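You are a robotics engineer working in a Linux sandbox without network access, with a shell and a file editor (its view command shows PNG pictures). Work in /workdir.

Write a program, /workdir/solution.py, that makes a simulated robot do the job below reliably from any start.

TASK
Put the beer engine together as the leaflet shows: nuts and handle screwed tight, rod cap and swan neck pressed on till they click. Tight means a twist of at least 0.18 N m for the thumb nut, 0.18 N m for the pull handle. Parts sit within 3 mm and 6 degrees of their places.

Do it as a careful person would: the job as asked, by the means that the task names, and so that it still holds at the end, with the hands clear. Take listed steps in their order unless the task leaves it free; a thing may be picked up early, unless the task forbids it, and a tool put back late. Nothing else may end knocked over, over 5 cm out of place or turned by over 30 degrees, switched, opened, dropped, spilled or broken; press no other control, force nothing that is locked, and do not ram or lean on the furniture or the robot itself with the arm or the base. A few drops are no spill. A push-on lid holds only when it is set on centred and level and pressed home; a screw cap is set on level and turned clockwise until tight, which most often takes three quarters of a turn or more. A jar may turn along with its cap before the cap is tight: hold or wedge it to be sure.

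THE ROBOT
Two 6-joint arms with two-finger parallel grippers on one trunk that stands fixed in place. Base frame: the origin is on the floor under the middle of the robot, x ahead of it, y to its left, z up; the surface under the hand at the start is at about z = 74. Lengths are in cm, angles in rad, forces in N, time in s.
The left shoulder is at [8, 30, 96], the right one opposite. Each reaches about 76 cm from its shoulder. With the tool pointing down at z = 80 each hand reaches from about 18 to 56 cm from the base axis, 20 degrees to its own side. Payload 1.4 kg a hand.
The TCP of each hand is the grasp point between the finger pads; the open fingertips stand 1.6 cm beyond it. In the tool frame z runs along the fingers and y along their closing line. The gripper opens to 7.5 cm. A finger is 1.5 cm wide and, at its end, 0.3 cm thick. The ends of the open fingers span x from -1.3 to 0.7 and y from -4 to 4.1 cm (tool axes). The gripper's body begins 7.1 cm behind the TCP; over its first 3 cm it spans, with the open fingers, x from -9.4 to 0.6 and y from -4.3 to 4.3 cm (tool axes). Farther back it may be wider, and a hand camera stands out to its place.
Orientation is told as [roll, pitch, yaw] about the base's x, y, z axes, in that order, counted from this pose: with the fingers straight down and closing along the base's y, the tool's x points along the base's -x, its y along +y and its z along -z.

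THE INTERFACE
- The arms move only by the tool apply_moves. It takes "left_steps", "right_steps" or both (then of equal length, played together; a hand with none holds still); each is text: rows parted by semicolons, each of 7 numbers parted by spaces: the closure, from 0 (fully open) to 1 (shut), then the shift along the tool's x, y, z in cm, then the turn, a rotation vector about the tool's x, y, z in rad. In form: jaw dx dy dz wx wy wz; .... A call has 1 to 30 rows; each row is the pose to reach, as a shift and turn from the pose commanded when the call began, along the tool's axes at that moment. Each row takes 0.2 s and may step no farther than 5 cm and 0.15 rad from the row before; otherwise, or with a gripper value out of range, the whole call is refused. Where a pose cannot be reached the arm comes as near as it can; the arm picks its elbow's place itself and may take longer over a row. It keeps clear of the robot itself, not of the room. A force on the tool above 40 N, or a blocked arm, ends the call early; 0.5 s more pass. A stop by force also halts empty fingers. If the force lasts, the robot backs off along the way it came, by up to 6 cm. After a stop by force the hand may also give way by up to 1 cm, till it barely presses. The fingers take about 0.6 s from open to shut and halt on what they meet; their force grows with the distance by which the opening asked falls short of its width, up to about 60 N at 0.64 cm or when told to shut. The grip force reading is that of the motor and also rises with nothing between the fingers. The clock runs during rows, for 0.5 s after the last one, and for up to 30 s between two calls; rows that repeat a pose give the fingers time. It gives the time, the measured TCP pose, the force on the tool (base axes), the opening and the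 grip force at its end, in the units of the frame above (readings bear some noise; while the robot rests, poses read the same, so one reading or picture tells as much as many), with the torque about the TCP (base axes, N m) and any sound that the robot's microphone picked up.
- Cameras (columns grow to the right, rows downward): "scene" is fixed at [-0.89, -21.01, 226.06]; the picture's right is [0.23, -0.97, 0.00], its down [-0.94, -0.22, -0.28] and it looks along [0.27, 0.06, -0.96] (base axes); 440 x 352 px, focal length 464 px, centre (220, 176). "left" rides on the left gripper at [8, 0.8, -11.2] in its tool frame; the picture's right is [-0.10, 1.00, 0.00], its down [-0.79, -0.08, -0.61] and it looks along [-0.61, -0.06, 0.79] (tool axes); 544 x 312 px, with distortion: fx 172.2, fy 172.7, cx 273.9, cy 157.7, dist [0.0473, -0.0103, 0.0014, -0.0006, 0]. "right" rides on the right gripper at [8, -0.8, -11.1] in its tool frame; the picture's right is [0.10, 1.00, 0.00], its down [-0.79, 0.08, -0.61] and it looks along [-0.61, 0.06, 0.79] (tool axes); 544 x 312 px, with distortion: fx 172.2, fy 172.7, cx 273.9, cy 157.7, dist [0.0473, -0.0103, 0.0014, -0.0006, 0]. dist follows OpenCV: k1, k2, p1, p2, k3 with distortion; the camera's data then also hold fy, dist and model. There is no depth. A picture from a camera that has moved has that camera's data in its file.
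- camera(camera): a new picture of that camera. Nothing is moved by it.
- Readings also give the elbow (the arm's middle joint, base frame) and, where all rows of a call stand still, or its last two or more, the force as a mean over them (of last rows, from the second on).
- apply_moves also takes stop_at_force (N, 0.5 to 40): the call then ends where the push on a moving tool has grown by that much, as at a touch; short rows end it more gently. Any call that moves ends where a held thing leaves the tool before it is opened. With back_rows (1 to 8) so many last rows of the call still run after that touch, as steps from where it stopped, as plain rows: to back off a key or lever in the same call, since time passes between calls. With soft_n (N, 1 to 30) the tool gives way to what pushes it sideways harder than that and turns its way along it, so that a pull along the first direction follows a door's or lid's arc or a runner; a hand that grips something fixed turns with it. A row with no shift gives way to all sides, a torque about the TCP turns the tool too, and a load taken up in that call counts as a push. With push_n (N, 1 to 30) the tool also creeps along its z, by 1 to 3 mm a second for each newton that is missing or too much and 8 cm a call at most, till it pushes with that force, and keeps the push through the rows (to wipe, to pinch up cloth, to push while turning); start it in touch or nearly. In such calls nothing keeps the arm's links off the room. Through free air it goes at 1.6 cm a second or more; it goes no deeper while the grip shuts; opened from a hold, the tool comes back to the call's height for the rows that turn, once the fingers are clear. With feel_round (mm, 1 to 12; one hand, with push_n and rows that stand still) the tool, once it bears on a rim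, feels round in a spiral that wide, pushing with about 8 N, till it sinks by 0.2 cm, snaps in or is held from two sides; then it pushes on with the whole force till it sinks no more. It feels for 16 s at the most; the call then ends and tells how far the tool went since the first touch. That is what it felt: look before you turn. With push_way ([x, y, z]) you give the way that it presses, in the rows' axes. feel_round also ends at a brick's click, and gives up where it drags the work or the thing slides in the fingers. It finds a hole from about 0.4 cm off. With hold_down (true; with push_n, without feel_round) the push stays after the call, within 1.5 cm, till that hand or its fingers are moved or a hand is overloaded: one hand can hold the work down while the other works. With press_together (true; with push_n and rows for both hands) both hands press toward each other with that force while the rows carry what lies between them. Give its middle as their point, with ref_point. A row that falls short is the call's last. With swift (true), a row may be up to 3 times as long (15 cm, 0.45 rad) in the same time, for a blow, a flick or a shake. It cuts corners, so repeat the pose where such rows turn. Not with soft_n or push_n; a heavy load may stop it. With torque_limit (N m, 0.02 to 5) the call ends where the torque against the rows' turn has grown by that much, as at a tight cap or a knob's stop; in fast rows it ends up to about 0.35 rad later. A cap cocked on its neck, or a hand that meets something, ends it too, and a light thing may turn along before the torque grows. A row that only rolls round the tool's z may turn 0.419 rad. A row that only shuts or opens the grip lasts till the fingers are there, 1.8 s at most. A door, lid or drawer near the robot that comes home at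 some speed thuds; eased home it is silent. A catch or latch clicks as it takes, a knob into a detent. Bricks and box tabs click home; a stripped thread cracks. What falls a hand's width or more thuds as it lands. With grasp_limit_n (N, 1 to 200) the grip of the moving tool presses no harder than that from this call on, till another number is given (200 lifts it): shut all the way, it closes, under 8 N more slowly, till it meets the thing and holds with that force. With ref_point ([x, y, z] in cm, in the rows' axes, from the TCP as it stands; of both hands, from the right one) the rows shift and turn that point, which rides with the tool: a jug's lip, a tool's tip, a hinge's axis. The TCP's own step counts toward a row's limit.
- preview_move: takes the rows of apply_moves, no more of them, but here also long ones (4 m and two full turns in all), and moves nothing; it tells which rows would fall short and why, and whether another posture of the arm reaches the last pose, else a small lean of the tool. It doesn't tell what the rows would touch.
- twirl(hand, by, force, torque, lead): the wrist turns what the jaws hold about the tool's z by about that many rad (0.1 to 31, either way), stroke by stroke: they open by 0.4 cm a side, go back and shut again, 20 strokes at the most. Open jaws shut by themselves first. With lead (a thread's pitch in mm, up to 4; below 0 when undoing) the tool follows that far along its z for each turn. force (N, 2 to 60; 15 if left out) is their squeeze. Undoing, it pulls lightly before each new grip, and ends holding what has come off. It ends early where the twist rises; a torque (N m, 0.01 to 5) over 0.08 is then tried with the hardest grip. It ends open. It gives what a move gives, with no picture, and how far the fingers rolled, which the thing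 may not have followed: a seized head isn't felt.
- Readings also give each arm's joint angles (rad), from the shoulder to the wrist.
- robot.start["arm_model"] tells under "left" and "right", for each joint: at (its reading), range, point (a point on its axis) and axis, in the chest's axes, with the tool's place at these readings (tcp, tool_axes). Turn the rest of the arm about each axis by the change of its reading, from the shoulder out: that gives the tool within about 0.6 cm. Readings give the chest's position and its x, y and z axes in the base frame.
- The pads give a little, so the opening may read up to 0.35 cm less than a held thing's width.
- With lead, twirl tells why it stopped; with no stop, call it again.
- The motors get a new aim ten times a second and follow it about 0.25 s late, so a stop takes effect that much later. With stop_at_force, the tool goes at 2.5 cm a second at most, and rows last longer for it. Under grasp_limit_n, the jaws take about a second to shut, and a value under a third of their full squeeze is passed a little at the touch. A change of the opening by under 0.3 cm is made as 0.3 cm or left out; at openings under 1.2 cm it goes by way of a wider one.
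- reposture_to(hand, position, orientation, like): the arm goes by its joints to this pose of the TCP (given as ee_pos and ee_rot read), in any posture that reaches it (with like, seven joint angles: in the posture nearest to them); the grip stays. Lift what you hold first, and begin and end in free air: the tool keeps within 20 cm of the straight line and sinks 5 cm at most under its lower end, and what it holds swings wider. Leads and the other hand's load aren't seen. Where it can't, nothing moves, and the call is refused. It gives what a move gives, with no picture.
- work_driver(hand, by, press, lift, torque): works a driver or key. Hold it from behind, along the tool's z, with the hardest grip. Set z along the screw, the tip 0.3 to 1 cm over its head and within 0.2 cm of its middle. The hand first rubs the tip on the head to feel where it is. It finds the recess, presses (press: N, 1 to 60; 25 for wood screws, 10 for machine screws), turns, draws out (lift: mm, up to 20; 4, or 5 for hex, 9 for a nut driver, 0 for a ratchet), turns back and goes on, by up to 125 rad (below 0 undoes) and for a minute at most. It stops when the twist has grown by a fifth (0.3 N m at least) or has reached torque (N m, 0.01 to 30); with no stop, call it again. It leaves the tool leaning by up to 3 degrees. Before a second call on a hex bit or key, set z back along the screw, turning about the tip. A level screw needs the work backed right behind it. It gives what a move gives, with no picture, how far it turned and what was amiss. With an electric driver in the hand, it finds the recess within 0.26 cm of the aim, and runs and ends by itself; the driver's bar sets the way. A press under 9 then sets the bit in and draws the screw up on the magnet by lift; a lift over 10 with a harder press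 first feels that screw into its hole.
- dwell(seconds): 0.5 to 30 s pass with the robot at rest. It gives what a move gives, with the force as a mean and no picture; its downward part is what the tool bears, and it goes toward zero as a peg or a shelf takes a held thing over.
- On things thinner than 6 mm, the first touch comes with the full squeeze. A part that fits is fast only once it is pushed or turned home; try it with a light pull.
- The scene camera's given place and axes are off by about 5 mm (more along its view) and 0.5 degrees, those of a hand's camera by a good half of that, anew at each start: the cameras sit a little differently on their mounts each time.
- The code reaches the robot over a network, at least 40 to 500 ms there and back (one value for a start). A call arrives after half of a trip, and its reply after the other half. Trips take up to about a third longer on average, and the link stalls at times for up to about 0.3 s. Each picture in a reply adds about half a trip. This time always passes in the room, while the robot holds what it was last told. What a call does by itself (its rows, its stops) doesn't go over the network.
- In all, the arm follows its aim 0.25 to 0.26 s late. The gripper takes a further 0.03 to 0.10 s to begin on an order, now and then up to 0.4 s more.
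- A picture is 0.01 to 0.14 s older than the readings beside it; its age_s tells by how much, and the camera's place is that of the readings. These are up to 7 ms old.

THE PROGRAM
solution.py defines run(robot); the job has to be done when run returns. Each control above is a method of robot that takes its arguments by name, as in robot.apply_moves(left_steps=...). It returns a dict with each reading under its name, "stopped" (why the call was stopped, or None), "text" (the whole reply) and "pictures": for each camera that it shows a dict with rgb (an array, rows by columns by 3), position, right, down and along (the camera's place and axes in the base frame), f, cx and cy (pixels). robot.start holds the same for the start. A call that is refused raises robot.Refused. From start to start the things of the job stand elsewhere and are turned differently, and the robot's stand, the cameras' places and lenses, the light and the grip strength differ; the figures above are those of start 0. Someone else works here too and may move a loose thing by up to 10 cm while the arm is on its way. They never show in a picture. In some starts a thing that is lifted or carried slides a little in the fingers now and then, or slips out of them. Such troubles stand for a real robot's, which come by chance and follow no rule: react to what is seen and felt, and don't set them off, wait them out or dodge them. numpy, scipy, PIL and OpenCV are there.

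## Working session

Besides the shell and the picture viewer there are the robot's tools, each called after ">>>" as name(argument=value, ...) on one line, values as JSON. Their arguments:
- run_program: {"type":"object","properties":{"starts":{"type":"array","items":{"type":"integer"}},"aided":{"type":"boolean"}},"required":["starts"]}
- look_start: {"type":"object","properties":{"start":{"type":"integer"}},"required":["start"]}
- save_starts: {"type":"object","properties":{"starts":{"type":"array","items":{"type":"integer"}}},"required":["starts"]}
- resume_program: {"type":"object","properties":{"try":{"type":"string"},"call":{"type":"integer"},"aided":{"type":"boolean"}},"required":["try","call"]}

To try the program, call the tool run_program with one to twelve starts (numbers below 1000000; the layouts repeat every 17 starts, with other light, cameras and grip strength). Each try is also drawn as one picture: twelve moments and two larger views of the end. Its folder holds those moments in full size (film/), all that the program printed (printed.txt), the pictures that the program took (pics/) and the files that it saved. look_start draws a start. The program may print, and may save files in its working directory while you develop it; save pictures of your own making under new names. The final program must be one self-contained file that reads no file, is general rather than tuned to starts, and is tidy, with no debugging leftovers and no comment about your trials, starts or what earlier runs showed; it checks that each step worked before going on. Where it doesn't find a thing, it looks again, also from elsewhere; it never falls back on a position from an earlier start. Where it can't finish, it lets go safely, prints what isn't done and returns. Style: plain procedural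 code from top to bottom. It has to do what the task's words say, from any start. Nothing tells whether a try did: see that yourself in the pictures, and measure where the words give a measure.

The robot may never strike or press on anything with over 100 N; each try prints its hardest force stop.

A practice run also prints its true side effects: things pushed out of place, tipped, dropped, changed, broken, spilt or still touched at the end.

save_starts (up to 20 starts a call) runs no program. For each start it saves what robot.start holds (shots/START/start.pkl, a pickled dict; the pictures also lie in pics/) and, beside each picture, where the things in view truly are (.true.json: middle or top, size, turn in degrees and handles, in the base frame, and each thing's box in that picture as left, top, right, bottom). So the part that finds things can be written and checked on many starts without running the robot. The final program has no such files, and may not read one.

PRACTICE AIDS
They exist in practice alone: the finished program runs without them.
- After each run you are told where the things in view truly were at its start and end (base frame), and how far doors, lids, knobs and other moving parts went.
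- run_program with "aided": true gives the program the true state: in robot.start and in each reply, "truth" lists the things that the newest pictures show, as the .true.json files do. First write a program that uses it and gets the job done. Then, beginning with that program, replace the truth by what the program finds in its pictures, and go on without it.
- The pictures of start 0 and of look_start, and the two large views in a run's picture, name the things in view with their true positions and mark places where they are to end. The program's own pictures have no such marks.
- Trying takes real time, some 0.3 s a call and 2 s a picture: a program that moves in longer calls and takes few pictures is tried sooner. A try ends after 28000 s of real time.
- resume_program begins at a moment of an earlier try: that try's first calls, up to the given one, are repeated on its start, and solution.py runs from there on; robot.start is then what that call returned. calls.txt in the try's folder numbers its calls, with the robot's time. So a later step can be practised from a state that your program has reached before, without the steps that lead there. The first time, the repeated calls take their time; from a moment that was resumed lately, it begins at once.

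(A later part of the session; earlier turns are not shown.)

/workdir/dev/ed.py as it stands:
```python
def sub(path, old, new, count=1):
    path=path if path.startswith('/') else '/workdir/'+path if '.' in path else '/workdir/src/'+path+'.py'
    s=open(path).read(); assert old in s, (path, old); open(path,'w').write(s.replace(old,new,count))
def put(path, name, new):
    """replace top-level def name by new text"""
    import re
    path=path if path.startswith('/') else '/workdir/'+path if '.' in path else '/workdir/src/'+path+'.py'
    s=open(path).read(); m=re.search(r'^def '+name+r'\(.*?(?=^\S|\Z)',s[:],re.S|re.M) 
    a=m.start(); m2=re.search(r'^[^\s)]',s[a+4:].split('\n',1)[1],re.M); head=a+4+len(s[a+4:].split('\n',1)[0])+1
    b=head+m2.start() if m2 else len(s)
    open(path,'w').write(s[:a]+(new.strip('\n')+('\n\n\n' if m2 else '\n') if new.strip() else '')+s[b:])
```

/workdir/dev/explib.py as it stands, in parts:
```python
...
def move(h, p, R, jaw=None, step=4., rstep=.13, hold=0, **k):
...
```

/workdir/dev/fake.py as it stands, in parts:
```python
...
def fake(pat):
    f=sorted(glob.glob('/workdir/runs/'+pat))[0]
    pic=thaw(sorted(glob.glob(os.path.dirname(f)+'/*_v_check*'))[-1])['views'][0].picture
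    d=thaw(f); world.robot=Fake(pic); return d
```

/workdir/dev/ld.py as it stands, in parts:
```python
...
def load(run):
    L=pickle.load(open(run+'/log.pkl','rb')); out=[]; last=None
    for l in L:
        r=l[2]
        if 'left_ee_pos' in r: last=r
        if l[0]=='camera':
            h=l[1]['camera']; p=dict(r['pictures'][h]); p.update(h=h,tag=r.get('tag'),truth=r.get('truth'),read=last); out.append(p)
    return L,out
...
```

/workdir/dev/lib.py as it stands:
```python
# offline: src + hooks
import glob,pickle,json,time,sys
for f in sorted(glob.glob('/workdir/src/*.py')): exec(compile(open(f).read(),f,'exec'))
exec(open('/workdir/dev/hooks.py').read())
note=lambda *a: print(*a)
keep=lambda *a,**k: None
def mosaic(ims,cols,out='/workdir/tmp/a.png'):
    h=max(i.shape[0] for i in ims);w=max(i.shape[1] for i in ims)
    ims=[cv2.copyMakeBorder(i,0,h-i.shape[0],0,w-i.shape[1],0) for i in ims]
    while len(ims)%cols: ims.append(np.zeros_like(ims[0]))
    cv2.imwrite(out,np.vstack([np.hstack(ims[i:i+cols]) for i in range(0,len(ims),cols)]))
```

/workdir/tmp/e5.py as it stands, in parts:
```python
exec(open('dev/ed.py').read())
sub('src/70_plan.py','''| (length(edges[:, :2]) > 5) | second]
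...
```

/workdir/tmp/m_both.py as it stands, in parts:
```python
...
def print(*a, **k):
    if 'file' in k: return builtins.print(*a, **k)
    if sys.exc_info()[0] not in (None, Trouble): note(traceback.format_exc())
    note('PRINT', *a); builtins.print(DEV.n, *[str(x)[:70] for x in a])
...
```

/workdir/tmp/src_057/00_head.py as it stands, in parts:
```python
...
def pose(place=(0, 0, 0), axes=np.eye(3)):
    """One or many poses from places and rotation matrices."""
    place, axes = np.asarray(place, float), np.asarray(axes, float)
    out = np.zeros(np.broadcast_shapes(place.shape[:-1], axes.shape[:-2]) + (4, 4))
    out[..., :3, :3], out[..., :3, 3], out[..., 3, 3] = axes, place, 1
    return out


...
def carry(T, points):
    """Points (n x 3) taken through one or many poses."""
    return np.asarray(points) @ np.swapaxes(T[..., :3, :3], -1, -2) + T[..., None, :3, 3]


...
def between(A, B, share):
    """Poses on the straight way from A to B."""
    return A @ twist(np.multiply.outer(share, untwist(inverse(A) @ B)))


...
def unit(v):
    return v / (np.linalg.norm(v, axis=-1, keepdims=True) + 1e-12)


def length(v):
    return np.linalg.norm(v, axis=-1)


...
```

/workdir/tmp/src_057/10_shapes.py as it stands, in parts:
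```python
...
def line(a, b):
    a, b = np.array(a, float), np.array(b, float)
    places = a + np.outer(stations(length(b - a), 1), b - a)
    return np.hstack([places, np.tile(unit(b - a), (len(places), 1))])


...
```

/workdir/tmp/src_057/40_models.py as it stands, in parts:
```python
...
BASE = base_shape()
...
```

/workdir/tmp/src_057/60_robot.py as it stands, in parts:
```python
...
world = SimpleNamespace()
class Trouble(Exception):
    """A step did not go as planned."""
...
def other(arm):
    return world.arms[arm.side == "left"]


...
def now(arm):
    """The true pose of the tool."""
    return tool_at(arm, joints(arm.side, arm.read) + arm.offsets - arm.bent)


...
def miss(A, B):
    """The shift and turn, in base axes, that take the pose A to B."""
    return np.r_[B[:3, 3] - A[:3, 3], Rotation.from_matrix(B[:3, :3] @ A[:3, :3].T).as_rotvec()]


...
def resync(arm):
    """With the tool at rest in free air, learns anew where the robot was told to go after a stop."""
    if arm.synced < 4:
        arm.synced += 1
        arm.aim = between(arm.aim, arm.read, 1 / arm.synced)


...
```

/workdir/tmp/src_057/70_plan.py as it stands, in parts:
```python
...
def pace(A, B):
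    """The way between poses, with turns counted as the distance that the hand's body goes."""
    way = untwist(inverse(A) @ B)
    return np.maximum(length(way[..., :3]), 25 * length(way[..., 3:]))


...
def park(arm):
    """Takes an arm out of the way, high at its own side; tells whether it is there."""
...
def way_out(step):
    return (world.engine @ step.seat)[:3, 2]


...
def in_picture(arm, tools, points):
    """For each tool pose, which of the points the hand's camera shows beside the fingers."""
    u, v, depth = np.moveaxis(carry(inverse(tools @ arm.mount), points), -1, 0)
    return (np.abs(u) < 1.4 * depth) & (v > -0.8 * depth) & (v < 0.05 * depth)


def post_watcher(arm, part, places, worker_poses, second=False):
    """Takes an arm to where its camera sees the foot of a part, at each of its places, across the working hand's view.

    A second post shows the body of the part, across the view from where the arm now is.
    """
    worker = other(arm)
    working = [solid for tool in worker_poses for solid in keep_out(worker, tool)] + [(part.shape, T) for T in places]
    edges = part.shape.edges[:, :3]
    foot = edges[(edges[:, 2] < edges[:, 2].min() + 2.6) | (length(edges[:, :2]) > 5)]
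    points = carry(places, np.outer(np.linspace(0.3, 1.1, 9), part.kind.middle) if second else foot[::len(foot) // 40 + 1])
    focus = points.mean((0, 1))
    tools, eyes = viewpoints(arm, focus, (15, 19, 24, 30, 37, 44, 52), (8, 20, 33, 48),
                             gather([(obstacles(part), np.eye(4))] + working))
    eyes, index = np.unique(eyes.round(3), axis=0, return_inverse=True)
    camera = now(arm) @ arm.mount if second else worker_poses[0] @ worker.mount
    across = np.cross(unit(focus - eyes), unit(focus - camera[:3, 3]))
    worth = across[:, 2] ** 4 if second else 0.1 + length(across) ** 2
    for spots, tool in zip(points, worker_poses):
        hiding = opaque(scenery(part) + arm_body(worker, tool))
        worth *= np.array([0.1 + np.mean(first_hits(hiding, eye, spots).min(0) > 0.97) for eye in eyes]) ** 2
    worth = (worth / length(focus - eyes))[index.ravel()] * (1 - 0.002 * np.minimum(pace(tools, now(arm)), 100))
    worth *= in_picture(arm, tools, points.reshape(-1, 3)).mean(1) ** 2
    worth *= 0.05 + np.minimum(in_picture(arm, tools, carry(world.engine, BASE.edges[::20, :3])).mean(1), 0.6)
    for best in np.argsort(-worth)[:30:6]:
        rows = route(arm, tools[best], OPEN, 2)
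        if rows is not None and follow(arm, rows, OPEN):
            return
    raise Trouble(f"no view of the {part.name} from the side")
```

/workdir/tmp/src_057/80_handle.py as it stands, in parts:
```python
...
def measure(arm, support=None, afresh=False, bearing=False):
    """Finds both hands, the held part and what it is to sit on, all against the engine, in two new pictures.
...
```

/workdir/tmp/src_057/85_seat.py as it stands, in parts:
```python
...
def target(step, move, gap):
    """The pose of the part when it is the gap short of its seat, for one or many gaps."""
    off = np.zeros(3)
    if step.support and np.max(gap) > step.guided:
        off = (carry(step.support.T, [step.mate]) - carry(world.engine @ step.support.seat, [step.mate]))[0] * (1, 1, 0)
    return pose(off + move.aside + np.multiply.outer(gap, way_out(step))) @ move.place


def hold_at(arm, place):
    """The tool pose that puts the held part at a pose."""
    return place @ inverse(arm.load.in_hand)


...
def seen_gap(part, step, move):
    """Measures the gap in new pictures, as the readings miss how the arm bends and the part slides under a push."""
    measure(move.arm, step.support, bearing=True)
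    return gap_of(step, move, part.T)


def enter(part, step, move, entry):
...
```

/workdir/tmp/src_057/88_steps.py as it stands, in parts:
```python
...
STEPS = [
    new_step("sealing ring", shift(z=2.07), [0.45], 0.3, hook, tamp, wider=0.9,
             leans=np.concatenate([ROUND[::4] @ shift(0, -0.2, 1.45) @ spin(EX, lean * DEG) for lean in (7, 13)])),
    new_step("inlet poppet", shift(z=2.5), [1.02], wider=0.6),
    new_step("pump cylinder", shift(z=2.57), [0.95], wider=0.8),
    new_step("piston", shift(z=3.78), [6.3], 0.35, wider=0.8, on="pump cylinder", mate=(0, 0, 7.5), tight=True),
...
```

View /workdir/tmp/a.png

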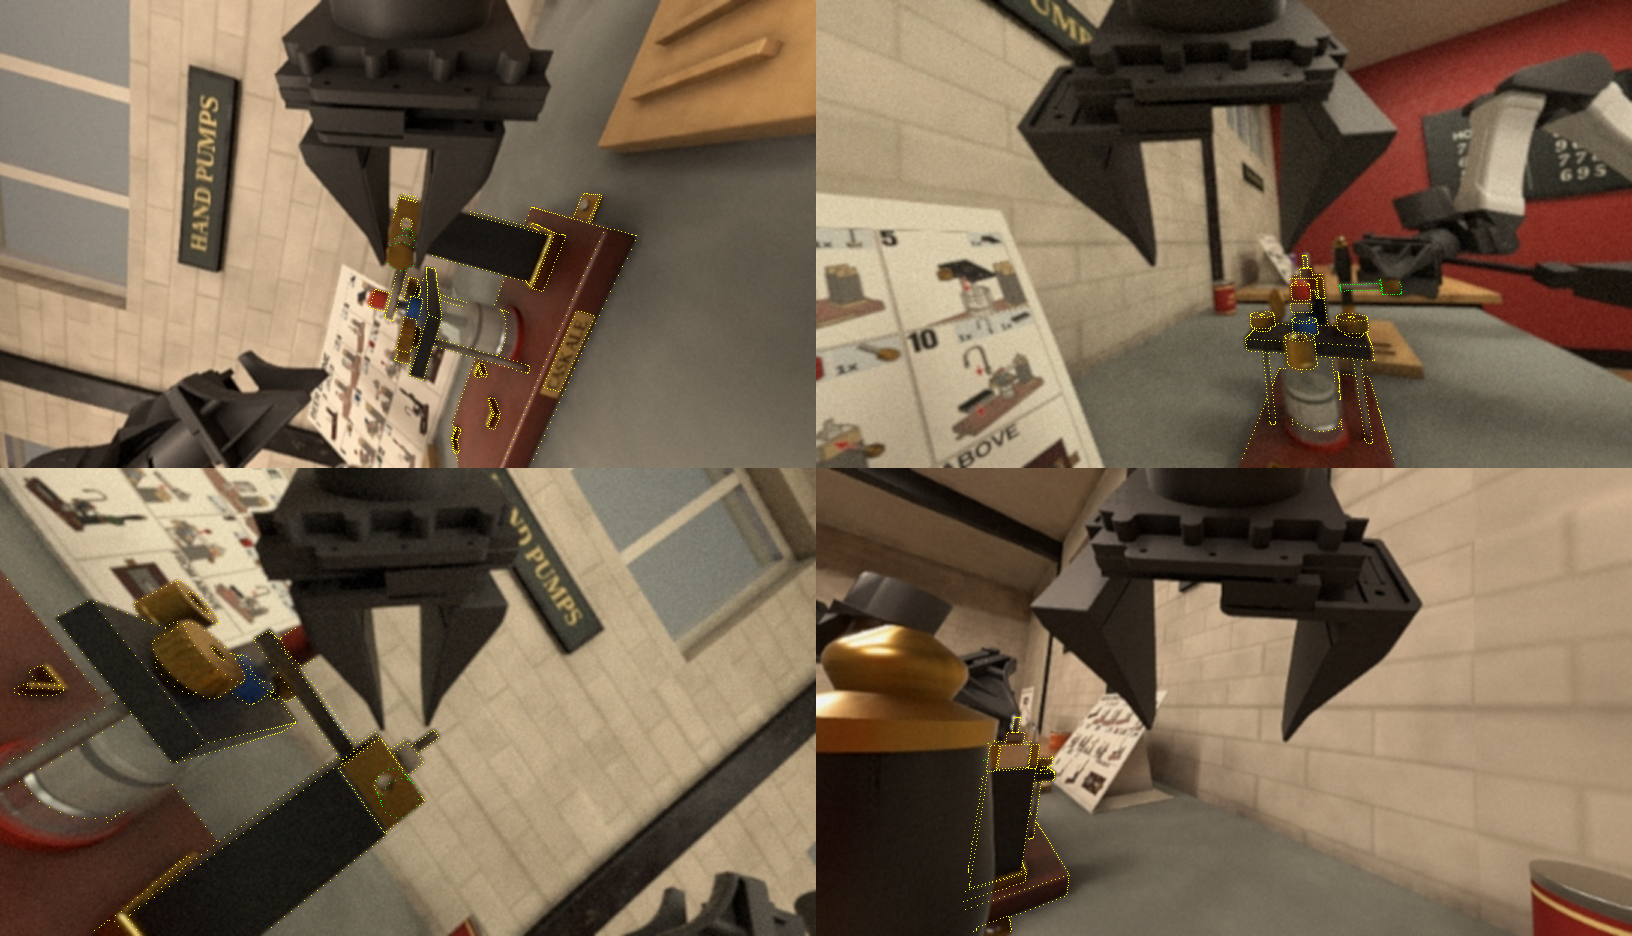

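```bash
cd /workdir && grep -h "calibrated" runs/057_start{99,88,93}/log.txt | cut -c1-330; python3 dev/lg.py 57:99 816 846 all | grep -v "engine seen" | cut -c1-170; cat src/20_arm.py; sed -n 1,160p src/60_robot.py
```

```text
[143 379s 798r] calibrated 26 engine [61.97  7.46 74.  ] -89.4875831776167 [(array([ 0.31,  0.29, -0.33,  2.37, -0.01,  0.45]), array([ 0.61,  0.06, -0.05])), (array([-1.36,  0.4 ,  0.5 , -2.77,  3.39,  0.09]), array([-0.95, -0.39,  0.61]))]
[64 148s 576r] calibrated 24 engine [62.4   7.49 74.  ] -89.97917860206614 [(array([ 0.43,  0.15, -0.97, -0.91, -2.42, -0.3 ]), array([-0.49,  0.75, -0.3 ])), (array([-0.72,  0.78,  0.19, -3.2 , -0.56, -4.56]), array([-1.11,  1.03,  0.9 ]))]
[71 178s 661r] calibrated 28 engine [62.21  7.96 74.  ] -89.58322537938314 [(array([-0.4 ,  0.34, -0.85, -1.98,  2.06, -2.42]), array([-1.3 ,  0.33, -0.05])), (array([ 0.11,  0.65, -0.55,  1.04, -0.81,  0.33]), array([ 0.24,  0.06, -0.01]))]
== 057_start99
816  . r 13 at [9.34 -10.16 14.7] F [-2 -1 3] w 1.67 
817  . l 12 at [-15.07 2.08 20.91] F [-7 1 -1] w 7.45 
818 load .18 [29] e-t [.11 -.37 .01] tt 90 z [87.5, 89.5]
820 INHAND pivot pin [.16 .04 -.19] [-.3 .4 -.2]
820 m [8.19 -3.8 14.38] z[.3 -57.3] yaw0.3 sc [.49 .17 .33 .35] e-t [-.14 -.04 -.11] tt 90 z [87.5, 89.5] 
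821  . r 6 at [9.09 -8.79 14.89] F [-2 -1 1] w 1.67 
823 m [8.75 -2.51 14.75] z[-3.7 -57.2] yaw-3.6 sc [.5 .28 .32 .31] e-t [-.25 -.28 -.03] tt 89 z [87.8, 89.9] 
824  . r 6 at [9.2 -8.64 14.84] F [-2 -1 0] w 1.67 
826 m [8.64 -2.37 14.75] z[-.7 -57.3] yaw-.6 sc [.51 .23 .32 .32] e-t [-.22 -.33 -.04] tt 89 z [87.8, 89.9] 
827  . r 4 at [9.12 -8.43 14.74] F [-5 -2 1] w 1.67 
828  . r 1 at [9.16 -8.38 14.75] F [-6 -1 0] w 1.67 
829  . r 1 at [9.13 -8.41 14.69] F [-5 0 -2] w 1.67 
830  . r 1 at [9.15 -8.42 14.7] F [-9 0 -2] w 1.67 
832 m [8.62 -2.15 14.67] z[-1. -57.3] yaw-.9 sc [.5 .2 .32 .33] e-t [-.09 -.59 -.03] tt 89 z [87.6, 89.8] 
833  . r 5 at [8.92 -8.73 14.91] F [-3 0 1] w 1.67 
835 m [8.36 -2.42 14.84] z[.5 -57.3] yaw0.5 sc [.5 .02 .33 .29] e-t [-.17 -.52 -.05] tt 89 z [87.8, 90.0] 
836  . r 4 at [8.99 -8.35 14.84] F [-3 0 0] w 1.67 
837  . r 3 at [8.88 -8.27 14.74] F [-6 -2 0] w 1.67 
838  . r 2 at [8.89 -8.34 14.68] F [-8 0 1] w 1.67 
839  . r 1 at [8.89 -8.35 14.72] F [-7 0 -2] w 1.67 
841 m [7.92 -2.15 14.6] z[2.1 -57.3] yaw2.3 sc [.5 .08 .32 .39] e-t [-.09 -.46 -.06] tt 88 z [87.6, 89.8] 
842  . r 5 at [9.2 -8.65 14.59] F [-2 0 0] w 1.67 
844 m [8.5 -2.45 14.5] z[.3 -57.3] yaw0.3 sc [.51 .08 .33 .31] e-t [-.19 -.45 .] tt 89 z [87.5, 89.6] 
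845  . r 4 at [9.13 -8.35 14.54] F [-5 -2 1] w 1.67 
846  . r 2 at [9.07 -8.33 14.46] F [-4 -1 3] w 1.67 


# ---------------------------------------------------------------- the arms' kinematics

SIDE = {"left": 1, "right": -1}
UPPER, FORE, WRIST, HAND, CRANK, ELBOW = 26.4, 25.226, 7.4, 16.62, 4.4, 0.24
DOWN = np.diag([-1.0, 1, -1])
JOINT_AXES = (EZ, EY, EY, EY, -EX, EZ)


def joints(hand, T):
    """Joint angles for one or many tool poses, all counted as on the right arm; NaN out of reach."""
    x, y, z = T[..., :3, 0], T[..., :3, 1], T[..., :3, 2]
    wrist = T[..., :3, 3] - CRANK * x - HAND * z - (6, 30 * SIDE[hand], 96)
    swing = np.arctan2(wrist[..., 1], wrist[..., 0])
    outward = np.stack([np.cos(swing), np.sin(swing), 0 * swing], -1)
    dip = np.arctan2(np.sum(z * outward, -1), z[..., 2]) % (2 * np.pi)
    lean = np.arcsin(np.clip(np.sum(z * np.cross(EZ, outward), -1), -1, 1))
    far, high = length(wrist[..., :2]) - 2 - WRIST * np.sin(dip), wrist[..., 2] - WRIST * np.cos(dip)
    cos = (far ** 2 + high ** 2 - UPPER ** 2 - FORE ** 2) / (2 * UPPER * FORE)
    cos = np.where(np.abs(cos) <= 1.06, np.clip(cos, -1, 1), np.nan)
    bend = np.arccos(cos)
    lift = np.arctan2(far, high) - np.arctan2(FORE * np.sin(bend), UPPER + FORE * cos)
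    below = outward * np.cos(dip)[..., None] - np.multiply.outer(np.sin(dip), EZ)
    roll = np.arctan2(-np.sum(y * below, -1), np.sum(x * below, -1))
    return np.stack([swing, lift, bend + ELBOW, dip - lift - bend - ELBOW, lean, roll], -1)


def links(hand, q):
    """The frames after each joint, and last the tool's, for one or many sets of joint angles."""
    forearm = FORE * np.array([-np.sin(ELBOW), 0, np.cos(ELBOW)])
    offsets = [(6, 30 * SIDE[hand], 96), (2, 0, 0), (0, 0, UPPER), forearm, (0, 0, WRIST), (0, 0, 0)]
    frames, T = [], np.eye(4)
    for offset, axis, angle in zip(offsets, JOINT_AXES, np.moveaxis(q, -1, 0)):
        T = T @ pose(offset) @ spin(axis, angle)
        frames.append(T)
    return frames + [T @ shift(CRANK, 0, HAND)]


# ---------------------------------------------------------------- the robot

STIFFNESS = np.array([350, 330, 300, 12, 12, 12])
# Under a push, the links bend by this share of the joints' give, which the readings do not show.
FLEX = np.array([0.3, 0.3, 0.5, 0.065, 0.1, 0.05])
world = SimpleNamespace()


class Trouble(Exception):
    """A step did not go as planned."""


# The numerical searches raise the other two where they are left with nothing to choose from.
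MISHAPS = (Trouble, ValueError, IndexError)


def new_arm(side, start):
    """An arm's record. Its true joints are the read ones plus offsets, and its true base is the stand."""
    read = read_pose(start, side)
    told = inverse(read) @ prepare(start["pictures"][side]).T
    return SimpleNamespace(side=side, read=read, home=read, aim=read, lag=np.zeros(6), jaw=0.0, width=OPEN, load=None,
                           synced=9, bearing=0, bent=0, way_back=None, told=told, mount=told, offsets=np.zeros(6),
                           base=np.eye(4), stand=np.eye(4), balls=hand_balls(told))


def read_pose(reply, side):
    return pose(reply[side + "_ee_pos"], Rotation.from_euler("xyz", reply[side + "_ee_rot"]).as_matrix() @ DOWN)


def other(arm):
    return world.arms[arm.side == "left"]


def angles(arm, T):
    """The true joint angles that put the tool at true poses."""
    return joints(arm.side, inverse(arm.stand) @ T)


def tool_at(arm, q):
    return arm.stand @ links(arm.side, q)[-1]


def now(arm):
    """The true pose of the tool."""
    return tool_at(arm, joints(arm.side, arm.read) + arm.offsets - arm.bent)


def slack(arm, q):
    """How far true joint angles are from the ends of their ranges; negative out of reach. A stretched elbow counts less."""
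    q = q - arm.offsets
    return np.nan_to_num(np.minimum((q - LOWEST) * (1, 1, 0.45, 1, 1, 1), HIGHEST - q).min(-1), nan=-1)


def miss(A, B):
    """The shift and turn, in base axes, that take the pose A to B."""
    return np.r_[B[:3, 3] - A[:3, 3], Rotation.from_matrix(B[:3, :3] @ A[:3, :3].T).as_rotvec()]


def call(name, **arguments):
    try:
        reply = getattr(world.robot, name)(**arguments)
    except world.robot.Refused as refusal:
        raise Trouble(f"the robot refused: {refusal}")
    for sound in re.findall("snap|click|pop", reply.get("text", "").partition("heard:")[2]):
        world.clicked = sound != "pop"
    for arm in world.arms:
        if arm.side + "_ee_pos" in reply:
            arm.read, arm.width = read_pose(reply, arm.side), reply[arm.side + "_width"]
            arm.force, arm.torque = np.array(reply[arm.side + "_force"]), np.array(reply[arm.side + "_torque"])
    return reply


def play_rows(arm, aims, jaws=None, **options):
    """Runs the commanded pose through the aims, and the jaws through their closures if given; gives the last reply."""
    chain = np.concatenate([arm.aim[None], aims])
    steps = untwist(inverse(chain[:-1]) @ chain[1:])
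    counts = np.maximum(length(steps[:, :3]) / 4.9, length(steps[:, 3:]) / 0.147).astype(int) + 1
    aims = np.concatenate([between(A, B, np.arange(1, n + 1) / n) for A, B, n in zip(chain, chain[1:], counts)])
    jaws = np.repeat(np.broadcast_to(arm.jaw if jaws is None else jaws, len(counts)), counts)
    for batch in np.array_split(np.arange(len(aims)), (len(aims) + 29) // 30):
        rows = np.column_stack([jaws[batch], untwist(inverse(arm.aim) @ aims[batch])])
        text = "; ".join(" ".join(f"{v:.5f}" for v in row) for row in rows)
        reply = call("apply_moves", **{arm.side + "_steps": text}, **options)
        arm.aim, arm.jaw = aims[batch[-1]], jaws[batch[-1]]
        if reply["stopped"] or "out of reach" in reply["text"] or gave_out(arm):
            arm.aim, arm.lag, arm.synced, arm.bearing, arm.bent = arm.read, np.zeros(6), 0, 0, 0
            if reply["stopped"] and not ("torque_limit" in options and "torque" in reply["stopped"]):
                raise Trouble(f"the {arm.side} arm {reply['stopped']}")
            break
    return reply


def wind_up(arm, q, force):
    """How far the soft joints must be told beyond their angles to give a force at the tool."""
    frames = links(arm.side, q)
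    axes = np.stack([frame[:, :3, :3] @ axis for frame, axis in zip(frames, JOINT_AXES)], 1)
    levers = (frames[-1][:, None, :3, 3] - np.stack([frame[:, :3, 3] for frame in frames[:-1]], 1)) / 100
    return np.sum(axes * np.cross(levers, np.reshape(force, (-1, 1, 3))), -1) / STIFFNESS


def gave_out(arm):
    """Whether the hand is turned far from its aim with no force to explain it. The robot has then dropped that aim."""
    return length(miss(arm.aim, arm.read)[3:]) > 0.3 + length(wind_up(arm, joints(arm.side, arm.read[None]), arm.force)[0])


def softness(arm, way):
    """How far the joints let the tool fall short for each newton that it pushes along the way, and the most they stand."""
    q = angles(arm, now(arm))[None]
    give = wind_up(arm, q, way)
    return (tool_at(arm, q + give) - tool_at(arm, q))[0, :3, 3] @ way, 0.37 / np.abs(give).max()


def send(arm, poses, force=(0, 0, 0), **options):
    """Runs the tool through true poses, a row for each, bearing on what it touches with the force."""
    q = angles(arm, np.reshape(poses, (-1, 4, 4))) - arm.offsets
    if np.isnan(q).any():
        raise Trouble(f"the {arm.side} arm cannot reach")
    bent = FLEX * wind_up(arm, q, force)
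    q += bent + wind_up(arm, q, force + (arm.load.kind.weight if arm.load else 0) * EZ)
    arm.bearing, arm.bent = length(np.reshape(force, (-1, 3))[-1]), bent[-1]
    aims = links(arm.side, q)[-1]
    return play_rows(arm, pose(aims[:, :3, 3] + arm.lag[:3], turn(arm.lag[3:]) @ aims[:, :3, :3]), **options)


def resync(arm):
    """With the tool at rest in free air, learns anew where the robot was told to go after a stop."""
    if arm.synced < 4:
        arm.synced += 1
        arm.aim = between(arm.aim, arm.read, 1 / arm.synced)


def straight(A, B, step):
    """Poses on the straight way from A to B, at most the step apart."""
    way = miss(A, B)
    n = int(max(length(way[:3]), 15 * length(way[3:])) / step) + 1
    return between(A, B, np.arange(1, n + 1) / n)


def glide(arm, T, step=1.5, **options):
    return send(arm, straight(now(arm), T, step), **options)


def learn_lag(arm, T, gain):
    """Notes by how much the tool came to rest off the pose, to make up for it in the moves that follow."""
    most = np.repeat([1.2, 0.04], 3)
    arm.lag = np.clip(arm.lag + gain * miss(now(arm), T), -most, most)


def settle(arm, T, within=0.06, rounds=2):
    """Takes up the joints' friction and sag until the readings put the tool at the pose."""
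    for _ in range(rounds):
        error = miss(now(arm), T)
        if length(error[:3]) < within and length(error[3:]) < within / 8:
            break
        learn_lag(arm, T, 0.7)
        send(arm, T)
```

```bash
cd /workdir && python3 - <<'E'
import glob,re
for r in sorted(glob.glob('runs/05[2-7]_*')):
    L=open(r+'/log.txt').read().split('\n')
    eng=[l for l in L if 'calibrated' in l]
    if not eng: continue
    e=re.search(r'engine \[\s*(\S+)\s+(\S+)',eng[0]); out=[]
    for l in L:
        m=re.search(r'PLAN pivot pin (\w)\w+ score (\S+) final (\w).*tilt (\d+) az (\S+) G \[\s*(\S+)\s+\S+\s+(\S+?)\s*\]',l)
        if m: out.append([f"{m[1]}{m[3]} s{m[2][1:]} t{m[4]} a{m[5]} G{float(m[6]):.1f},{float(m[7]):.1f}",0,None])
        elif out and re.search(r'load pivot pin',l) and out[-1][2] is None: out[-1][2]=re.search(r'\[\s*(\d+)\]',l[20:])[1]
        elif out and re.search(r'measure pivot pin',l): out[-1][1]+=1
    if out: print(f"{float(e[1]):.0f},{float(e[2]):.0f}",r[14:],' | '.join(f'{a} c{c} n{n}' for a,n,c in out))
E
grep -n "^\[103[6-9]\|^\[104[0-8]" runs/057_start99/log.txt | cut -c1-260 | grep -v "engine seen" | head -14; grep -n "LOWEST\|HIGHEST" src/*.py | head -3
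```

```text
52,18 18 rT s.39 t71 a47 G0.8,6.6 c28 n5
62,-2 22 rT s.39 t79 a49 G0.8,6.6 c26 n7
57,7 23 rT s.39 t67 a46 G0.8,6.6 c28 n13
63,7 25 rT s.30 t79 a49 G0.8,6.6 c28 n5
57,7 30 rT s.40 t75 a48 G0.8,6.6 c26 n12
57,-13 34 rT s.39 t64 a44 G0.8,6.6 c27 n5
52,18 36 rT s.40 t75 a48 G0.8,6.6 cNone n0 | rF s.11 t0 a120 G1.1,5.5 c62 n0 | rT s.67 t85 a90 G-1.1,5.7 c82 n5
62,6 37 rT s.30 t56 a53 G0.9,6.5 c47 n5
57,-3 41 rT s.39 t75 a48 G0.8,6.6 c27 n5
58,2 44 rT s.39 t75 a48 G0.8,6.6 c28 n5
57,-13 45 rT s.40 t64 a44 G0.8,6.6 c26 n6
62,7 48 rT s.39 t82 a50 G0.8,6.6 c27 n12
52,18 35 rT s.39 t71 a47 G0.8,6.6 c27 n6
57,2 38 rT s.39 t71 a47 G0.8,6.6 c27 n5
62,-2 39 rT s.39 t79 a49 G0.8,6.6 c28 n5
57,8 40 rT s.39 t67 a46 G0.8,6.6 c28 n12
62,8 42 rT s.27 t56 a53 G0.9,6.5 c48 n6
57,-3 46 rT s.39 t71 a47 G0.8,6.6 c31 n21
57,7 47 rT s.40 t75 a48 G0.8,6.6 c28 n5
62,-13 49 rT s.39 t67 a46 G0.8,6.6 c28 n6 | rT s.39 t30 a0 G0.9,6.5 c48 n5
62,-13 50 rT s.39 t67 a46 G0.8,6.6 c28 n6
57,-13 51 rT s.39 t67 a46 G0.8,6.6 c26 n7
52,18 53 rT s.40 t75 a48 G0.8,6.6 c28 n7
62,-3 43 rT s.39 t79 a49 G0.8,6.6 c28 n5
62,8 54 rT s.30 t56 a53 G0.9,6.5 c47 n4
57,2 55 rT s.39 t71 a47 G0.8,6.6 c28 n15
62,-2 56 rT s.39 t79 a49 G0.8,6.6 c28 n10
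57,8 57 rT s.39 t67 a46 G0.8,6.6 c27 n6
62,8 59 rT s.27 t56 a53 G0.9,6.5 c48 n4
62,-3 60 rT s.39 t79 a49 G0.8,6.6 c26 n6
57,3 61 rT s.39 t71 a47 G0.8,6.6 c28 n13
57,-13 62 rT s.40 t64 a44 G0.8,6.6 c27 n12
62,7 65 rT s.39 t82 a50 G0.8,6.6 c26 n10
62,-13 66 rT s.39 t67 a46 G0.8,6.6 c26 n5
62,-13 67 rT s.39 t67 a46 G0.8,6.6 c29 n17
52,18 69 rT s.39 t71 a47 G0.8,6.6 c28 n6
62,8 71 rT s.30 t56 a53 G0.9,6.5 c48 n6
62,-2 73 rT s.39 t79 a49 G0.8,6.6 c28 n5
57,8 74 rT s.39 t67 a46 G0.8,6.6 c30 n5
62,7 76 rT s.29 t56 a53 G0.9,6.5 c47 n5
62,-3 77 rT s.39 t79 a49 G0.8,6.6 c28 n5
57,3 78 rT s.39 t75 a48 G0.8,6.6 c26 n6
57,7 81 rT s.40 t75 a48 G0.8,6.6 c28 n6
62,8 82 rT s.39 t82 a50 G0.8,6.6 c26 n5
62,-13 83 rT s.39 t67 a46 G0.8,6.6 cNone n0 | rT s.16 t30 a0 G0.9,6.5 c48 n4
62,-13 84 rT s.39 t67 a46 G0.8,6.6 c28 n6
62,-12 100 rT s.39 t67 a46 G0.8,6.6 c27 n52
62,-13 101 rT s.39 t67 a46 G0.8,6.6 c29 n6
57,-13 85 rT s.39 t64 a44 G0.8,6.6 c27 n5
52,18 87 rT s.40 t75 a48 G0.8,6.6 c27 n6
62,7 88 rT s.30 t56 a53 G0.9,6.5 c46 n6
62,-2 90 rT s.39 t79 a49 G0.8,6.6 c27 n8
57,-3 92 rT s.39 t75 a48 G0.8,6.6 c27 n6
62,8 93 rT s.27 t56 a53 G0.9,6.5 c45 n5
62,-3 94 rT s.39 t79 a49 G0.8,6.6 c27 n6
57,-13 96 rT s.40 t64 a44 G0.8,6.6 c26 n6
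57,-2 97 rT s.39 t71 a47 G0.8,6.6 c27 n20
62,7 99 rT s.39 t82 a50 G0.8,6.6 c29 n44 | rT s.36 t85 a70 G-1.1,6.1 c72 n29 | rT s.52 t90 a90 G-1.1,5.7 c80 n23 | lT s.30 t64 a-44 G0.8,6.6 c27 n15
1081:[1036 2060s 3040r] load pivot pin score 0.30 [72] x [ 0.62 -0.04  0.42 -0.    0.05  0.04  0.16] est-true [-0.46  0.16  0.13] true tilt 85 yaw -20.0 (est -104) z [75.6, 78.5]
1082:[1037 2068s 3048r]   . r 28  at [ 27.08 -18.57   7.36] F [-1  0  1] w 1.67  stops so far: 1, the hardest at 44 N
1083:[1038 2074s 3055r]   . r 28  at [ 10.01 -10.27  12.29] F [-2 -2  3] w 1.67  stops so far: 1, the hardest at 44 N
1084:[1039 2079s 3060r]   . l 17  at [-14.96   2.05  21.12] F [-6  0  0] w 7.45  stops so far: 1, the hardest at 44 N
1085:[1040 2079s 3061r] load pivot pin score 0.43 [72] x [ 0.1   0.25 -0.09 -0.15  0.06  0.17 -0.07] est-true [-0.34 -0.2   0.11] true tilt 86 yaw -87.0 (est 91) z [84.7, 87.2]
1088:[1042 2079s 3064r] INHAND pivot pin [0.07 0.03 0.14] [-0.2 -0.7  0.1]
1089:[1042 2079s 3064r] measure pivot pin [ 8.83 -3.87 11.7 ] z[  0.8 -57.2] yaw-178.8 scores [0.38 0.48 0.34 0.42] [708  72 806  77] x [0.2 0.2 0.2 0. ] est-true [-0.02 -0.11 -0.06] true tilt 87 yaw -87.0 (est 92) z [84.7, 87.2] 
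1090:[1043 2084s 3067r]   . r 8  at [10.01 -8.98 12.39] F [-2 -2  0] w 1.67  stops so far: 1, the hardest at 44 N
1091:[1045 2084s 3070r] measure pivot pin [ 8.69 -2.85 11.95] z[ -0.  -57.2] yaw-179.7 scores [0.36 0.4  0.34 0.35] [730  72 808  75] x [0.1 0.2 0.1 0. ] est-true [ 0.01 -0.02 -0.12] true tilt 87 yaw -88.0 (est 91) z [84.9, 87.4] 
1092:[1046 2088s 3073r]   . r 8  at [ 9.84 -8.62 13.51] F [0 0 0] w 1.67  stops so far: 1, the hardest at 44 N
1093:[1048 2088s 3075r] measure pivot pin [ 8.35 -2.5  13.32] z[  0.8 -57.3] yaw-179.2 scores [0.36 0.42 0.34 0.17] [724  71 808  78] x [0.1 0.2 0.3 0. ] est-true [-0.06  0.08 -0.17] true tilt 89 yaw -87.0 (est 91) z [86.3, 88.6] 
src/50_hand.py:6:LOWEST = np.array([-2.0, -1.53, 0.42, -1.53, -1.53, -2.05])
src/50_hand.py:7:HIGHEST = np.array([2.0, 2.05, 3.0, 1.53, 1.53, 2.05])
src/60_robot.py:53:    return np.nan_to_num(np.minimum((q - LOWEST) * (1, 1, 0.45, 1, 1, 1), HIGHEST - q).min(-1), nan=-1)
```

```bash
cd /workdir && cat > tmp/am.py <<'E'
exec(open('dev/lib.py').read())
class U(pickle.Unpickler):
    def persistent_load(self,k): return None
def arms(f): return U(open(f,'rb')).load()['world']['arms']
M=[]
for run in ['057_start85','057_start87','057_start90','057_start101']:
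    seen=set(); m=[]
    for f in sorted(glob.glob(f'runs/{run}/ck/*_v_[sl]*')+glob.glob(f'runs/{run}/ck/*_br*')):
        for a in arms(f):
            if not a.lag.any() and a.aim.tobytes() not in seen: seen.add(a.aim.tobytes()); m.append(miss(a.aim,a.read)*[1,1,1,57,57,57])
    m=np.array(m); print(run,len(m),m.mean(0).round(2),m.std(0).round(2),np.abs(m).max(0).round(1))
for run,lo in (('057_start99',1000),('057_start88',598),('057_start97',399),('057_start93',724)):
  seen=set(); print(run,end=': ')
  for f in sorted(glob.glob(f'runs/{run}/ck/*_v_[s]*')+glob.glob(f'runs/{run}/ck/*_br*')):
    if int(f.split('/')[-1][:4])<lo: continue
    for a in arms(f):
        if a.synced<9 and not a.lag.any() and a.aim.tobytes() not in seen: seen.add(a.aim.tobytes()); m=miss(a.aim,a.read); print(f"{f.split('/')[-1][:4]}{a.side[0]} {length(m[:3]):.1f}/{length(m[3:])*57:.0f}",end='; ')
  print()
E
OMP_NUM_THREADS=1 python3 tmp/am.py; sed -n 1004,1008p runs/057_start99/moves.txt | cut -c1-500
```

```text
057_start85 60 [-0.12 -0.05 -0.05  0.03  0.15 -0.05] [0.18 0.15 0.2  0.24 0.4  0.25] [0.6 0.3 1.  0.7 2.1 0.7]
057_start87 69 [-0.03 -0.03 -0.02 -0.13  0.18  0.05] [0.11 0.12 0.22 0.41 0.35 0.19] [0.3 0.4 1.  1.1 2.3 0.7]
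057_start90 63 [-0.06  0.   -0.02 -0.06  0.08 -0.07] [0.14 0.11 0.19 0.26 0.44 0.27] [0.5 0.4 1.2 1.1 2.8 0.8]
057_start101 62 [-0.07 -0.06 -0.09  0.02  0.15  0.  ] [0.19 0.21 0.22 0.22 0.45 0.25] [0.7 0.7 1.4 0.9 2.8 0.6]
057_start99: 1025l 0.2/0; 1025r 0.7/4; 1042l 0.3/1; 1042r 2.7/4; 1175l 0.2/0; 1175r 0.9/3; 1191l 0.4/1; 1191r 2.6/4; 1314l 0.7/1; 1314r 0.6/1; 1330l 0.4/1; 1330r 0.6/1; 1403l 0.0/0; 1418l 0.2/0; 1418r 0.4/1; 1441l 0.1/0; 1457l 0.5/1; 1457r 0.1/1; 1494l 0.1/0; 1494r 0.7/1; 1509l 0.2/0; 1524l 0.1/0; 1528r 0.7/2; 1578l 0.1/0; 1578r 0.8/1; 1597r 0.3/2; 1616l 0.3/0; 1616r 0.6/1; 1638l 0.1/0; 1638r 0.4/1; 1669r 0.7/1; 1692l 0.1/0; 1692r 1.3/3; 1771l 0.1/0; 1771r 1.3/3; 
057_start88: 0641l 0.0/0; 0641r 0.3/1; 0643l 0.1/0; 0659l 0.1/0; 0702l 0.1/1; 0702r 0.4/1; 0753l 0.2/1; 0753r 0.4/0; 0755l 0.2/0; 0767l 0.2/0; 0767r 0.5/1; 0916r 0.2/1; 0934r 0.2/0; 0950l 0.2/0; 0950r 0.5/1; 1002l 0.1/0; 1004l 0.1/0; 1017l 0.1/0; 1017r 0.5/1; 1039r 0.3/1; 1054l 0.1/0; 1054r 0.3/1; 1084l 0.1/0; 1099l 0.4/1; 1099r 0.4/0; 1127l 0.2/0; 1129l 0.1/0; 1142l 0.3/1; 1142r 0.3/0; 1178l 0.2/0; 1178r 0.3/1; 1182r 0.3/0; 1198l 0.3/0; 1198r 0.5/1; 1234r 0.5/0; 1257l 0.1/1; 1257r 1.2/3; 
057_start97: 0444l 0.2/0; 0460l 0.1/0; 0633l 0.1/0; 0648l 0.2/0; 0801l 0.7/1; 0801r 0.0/0; 0855l 0.1/1; 0855r 0.2/0; 0873l 0.1/0; 0875l 0.1/0; 0887l 0.2/0; 0887r 0.2/0; 0939r 0.2/0; 0941r 0.2/0; 0953l 0.2/0; 0953r 0.4/1; 1000l 0.3/0; 1016l 0.0/0; 1016r 0.2/0; 1040r 0.2/0; 1056l 0.2/0; 1056r 0.2/1; 1144l 0.1/1; 1166l 0.5/1; 1166r 0.3/0; 1185l 0.2/1; 1200l 0.3/1; 1200r 0.3/0; 1232l 0.1/0; 1232r 0.3/0; 1236r 0.2/0; 1238r 0.1/0; 1251l 0.2/0; 1251r 0.2/0; 1286r 0.1/0; 1288r 0.1/0; 1307l 0.1/1; 1307r 1.0/2; 
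057_start93: 0764l 0.5/1; 0764r 0.2/0; 0783r 0.1/0; 0785r 0.1/0; 0797l 0.6/1; 0797r 0.6/1; 0826l 0.6/0; 0842l 0.7/1; 0842r 0.3/0; 0866r 0.3/0; 0881l 0.8/1; 0881r 0.3/0; 0911l 0.5/0; 0927l 0.7/1; 0927r 0.2/0; 0950l 0.8/1; 0966l 0.5/0; 0966r 0.2/0; 1003l 0.7/1; 1003r 0.1/0; 1007r 0.2/0; 1009r 0.1/0; 1028l 0.6/1; 1028r 0.2/0; 1066r 0.1/0; 1068r 0.1/0; 1087l 0.6/1; 1087r 1.2/3; 
1652 0 1 4 -0.28216 0.89703 0.87576 0.60397 -1.08046 0.85091 -0.28217 0.89683 0.88158 0.59834 -1.08046 0.85091 -0.28336 0.90265 0.87338 0.60798 -1.0703 0.84975 1.2 -0.1 0.1 0.04 0.02 -0.02
1653 0 1 3 -0.28217 0.8969 0.89179 0.59009 -1.07913 0.85088 -0.28217 0.89699 0.8968 0.58602 -1.07846 0.85086 -0.28242 0.90216 0.88814 0.59161 -1.07418 0.85325 8.1 -0.9 1.5 0.05 0.06 0.02
1654 0 1 1 -0.28217 0.89699 0.8968 0.58602 -1.07846 0.85086 -0.28217 0.89806 0.89785 0.59086 -1.07393 0.85077 -0.28353 0.89484 0.90515 0.57881 -1.07308 0.85456 6.3 -1.2 2.4 0.06 -0.03 -0.01
1655 0 1 1 -0.28217 0.89806 0.89785 0.59086 -1.07393 0.85077 -0.28215 0.9037 0.90347 0.61661 -1.04982 0.85026 -0.28412 0.89977 0.90305 0.58865 -1.06312 0.85431 5.3 -0.1 2.6 0.01 0.01 0.01
1658 0 1 2 -0.28434 0.90495 0.92171 0.58106 -1.05854 0.8334 -0.28434 0.9051 0.92738 0.57523 -1.05854 0.8334 -0.28418 0.90489 0.90649 0.57342 -1.07857 0.8456 3.3 1.0 5.0 0.02 -0.01 -0.02
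```

```bash
cd /workdir && grep -n "weight=" src/40_models.py | cut -c1-170; grep -n "synced" src/*.py dev/*.py | cut -c1-120; cat > tmp/e.py <<'E'
exec(open('dev/ed.py').read())
sub('70_plan','''    A second post shows the body of the part, across the view from where the arm now is.
    """
    worker = other(arm)''','''    A second post shows the body of the part, across the view from where the arm now is. A part that goes
    in sideways sticks far out of the jaws and may swing between them, so it is watched along their closing line.
    """
    worker, sideways = other(arm), places[0, 2, 2] < 0.5 and not second''')
sub('70_plan','''(15, 19, 24, 30, 37, 44, 52), (8, 20, 33, 48),
                             gather''','''(15, 19, 24, 30, 37, 44, 52), (8, 20, 33, 48) + (60, 72) * int(sideways),
                             gather''')
sub('70_plan','''    worth = across[:, 2] ** 4 if second else 0.1 + length(across) ** 2
''','''    worth = across[:, 2] ** 4 if second else 0.1 + length(across) ** 2
    worth *= 0.1 + sideways * (unit(focus - eyes) @ worker_poses[0][:3, 1]) ** 2
''')
put('60_robot','resync','''def resync(arm):
    """With the tool at rest in free air, learns anew where the robot was told to go after a stop."""
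    if arm.synced < 10 and not (arm.load and arm.load.kind.weight and arm.synced > 1):
        arm.synced = 1 if pace(arm.aim, arm.read) > 1 else arm.synced + 1
        arm.aim = between(arm.aim, arm.read, 1 / arm.synced)
''')
sub('60_robot','synced=9,','synced=10,')
sub('85_seat','''    measure(move.arm, step.support, bearing=True)
    return''','''    measure(move.arm, step.support, bearing=True)
    if length(np.cross((part.T - move.place)[:3, 3], way_out(step))) > 1.2 and not world.clicked:
        raise Trouble(f"the {part.name} has gone past its seat")
    return''')
E
python3 tmp/e.py; cat > tmp/pw.py <<'E'
exec(open("/workdir/dev/fake.py").read())
note=lambda *a:None
for f in sorted(glob.glob('runs/057*/ck/*brought_10*')+glob.glob('runs/055*7?/ck/*brought_10*'))[int(sys.argv[1])::2]:
    d=fake(f[5:]); part=d['part']; step=STEPS[10]; step.support=None; move=part.move; arm=move.arm; w=other(arm)
    places = target(step, move, [step.entries[0], 0, 6]); tools = hold_at(arm, places)
    busy = [*tools, pose(move.back) @ tools[1]]
    def info():
        eye=(now(w)@w.mount)[:3,3]; dd=eye-places[0,:3,3]
        return f"{(world.engine[:3,:3].T@dd).round(0)} cos {abs(unit(dd)@tools[0,:3,1]):.2f} base {in_picture(w,now(w)[None],carry(world.engine,BASE.edges[::20,:3])).mean():.2f}"
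    a=info(); park(w); t=time.time(); post_watcher(w,part,places[:2],busy)
    print(f[14:18],world.engine[:2,3].round(0),a,'->',info(),f'{time.time()-t:.0f}s',flush=True)
E
export OMP_NUM_THREADS=1; python3 tmp/pw.py 0 > tmp/o1 2>&1 & python3 tmp/pw.py 1 > tmp/o2 2>&1; wait; cat tmp/o1 tmp/o2
```

```text
91:def model(body, sites, ups, spins=ROUND, squeeze=40, weight=0, rolls=()):
99:    return SimpleNamespace(shape=body, sites=sites, rests=resting(body, ups), spins=spins, squeeze=squeeze, weight=weight,
158:        tipped(0, 89), squeeze=55, weight=3.8),
src/60_robot.py:24:                           synced=9, bearing=0, bent=0, way_back=None, told=told, mount=told, offsets
src/60_robot.py:88:            arm.aim, arm.lag, arm.synced, arm.bearing, arm.bent = arm.read, np.zeros(6), 0, 0, 0
src/60_robot.py:129:    if arm.synced < 4:
src/60_robot.py:130:        arm.synced += 1
src/60_robot.py:131:        arm.aim = between(arm.aim, arm.read, 1 / arm.synced)
dev/hooks.py:107:        for k, v in dict(synced=9, bent=0, bearing=0, way_back=None).items(): vars(a).setdefault(k, v)
71/c [62.  8.] [-44.  -2.   6.] cos 0.62 base 0.63 -> [-43.  -3.   6.] cos 0.62 base 0.63 0s
74/c [57.  8.] [-36.  -1.   5.] cos 0.54 base 0.66 -> [-28.  -1.  10.] cos 0.71 base 0.56 0s
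77/c [62. -2.] [-43.  -2.   6.] cos 0.39 base 0.77 -> [-43.  -2.   6.] cos 0.39 base 0.76 0s
100/ [ 62. -12.] [-44.  -2.   6.] cos 0.62 base 0.77 -> [-43.  -2.   6.] cos 0.62 base 0.77 0s
101/ [ 62. -13.] [-43.  -3.   6.] cos 0.62 base 0.63 -> [-43.  -2.   6.] cos 0.62 base 0.77 0s
87/c [52. 18.] [-25.  -1.  16.] cos 0.80 base 0.57 -> [-25.  -1.  16.] cos 0.80 base 0.57 0s
90/c [62. -2.] [-43.  -2.   6.] cos 0.39 base 0.77 -> [-43.  -2.   6.] cos 0.39 base 0.76 0s
93/c [62.  8.] [-37.  -1.   6.] cos 0.75 base 0.55 -> [-36.  -1.   5.] cos 0.74 base 0.55 0s
96/c [ 57. -13.] [-43.  -2.   6.] cos 0.68 base 0.77 -> [-43.  -2.   6.] cos 0.68 base 0.77 0s
99/c [62.  8.] [-37.  -1.   5.] cos 0.31 base 0.62 -> [-36.  -1.   5.] cos 0.31 base 0.62 0s
99/c [62.  8.] [-36.  -2.   6.] cos 0.23 base 0.60 -> [-28.  -1.  10.] cos 0.42 base 0.22 0s
99/c [62.  8.] [37. -2.  5.] cos 0.67 base 0.92 -> [36. -2.  5.] cos 0.68 base 0.93 0s
73/c [62. -2.] [-36.  -2.   5.] cos 0.40 base 0.62 -> [-36.  -1.   5.] cos 0.39 base 0.62 0s
76/c [62.  7.] [-36.  -2.   5.] cos 0.75 base 0.55 -> [-36.  -2.   5.] cos 0.74 base 0.55 0s
78/c [57.  3.] [-36.  -2.   5.] cos 0.55 base 0.64 -> [-36.  -1.   5.] cos 0.55 base 0.64 0s
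100/ [ 62. -12.] [-43.  -2.   6.] cos 0.61 base 0.77 -> [-43.  -2.   6.] cos 0.62 base 0.77 0s
85/c [ 57. -13.] [-43.  -2.   6.] cos 0.68 base 0.77 -> [-43.  -2.   6.] cos 0.68 base 0.77 0s
88/c [62.  8.] [-43.  -2.   6.] cos 0.68 base 0.62 -> [-43.  -2.   6.] cos 0.68 base 0.63 0s
92/c [57. -3.] [-36.  -2.   5.] cos 0.48 base 0.62 -> [-36.  -1.   5.] cos 0.47 base 0.62 0s
94/c [62. -3.] [-43.  -2.   6.] cos 0.38 base 0.77 -> [-43.  -2.   6.] cos 0.39 base 0.77 0s
97/c [57. -2.] [-35.  -2.  13.] cos 0.71 base 0.63 -> [-35.  -2.  13.] cos 0.71 base 0.61 0s
99/c [62.  8.] [-37.  -1.   5.] cos 0.31 base 0.62 -> [-36.  -1.   5.] cos 0.31 base 0.62 0s
99/c [62.  8.] [-37.  -2.   5.] cos 0.15 base 0.62 -> [-26. -33.  28.] cos 0.56 base 1.00 0s
```

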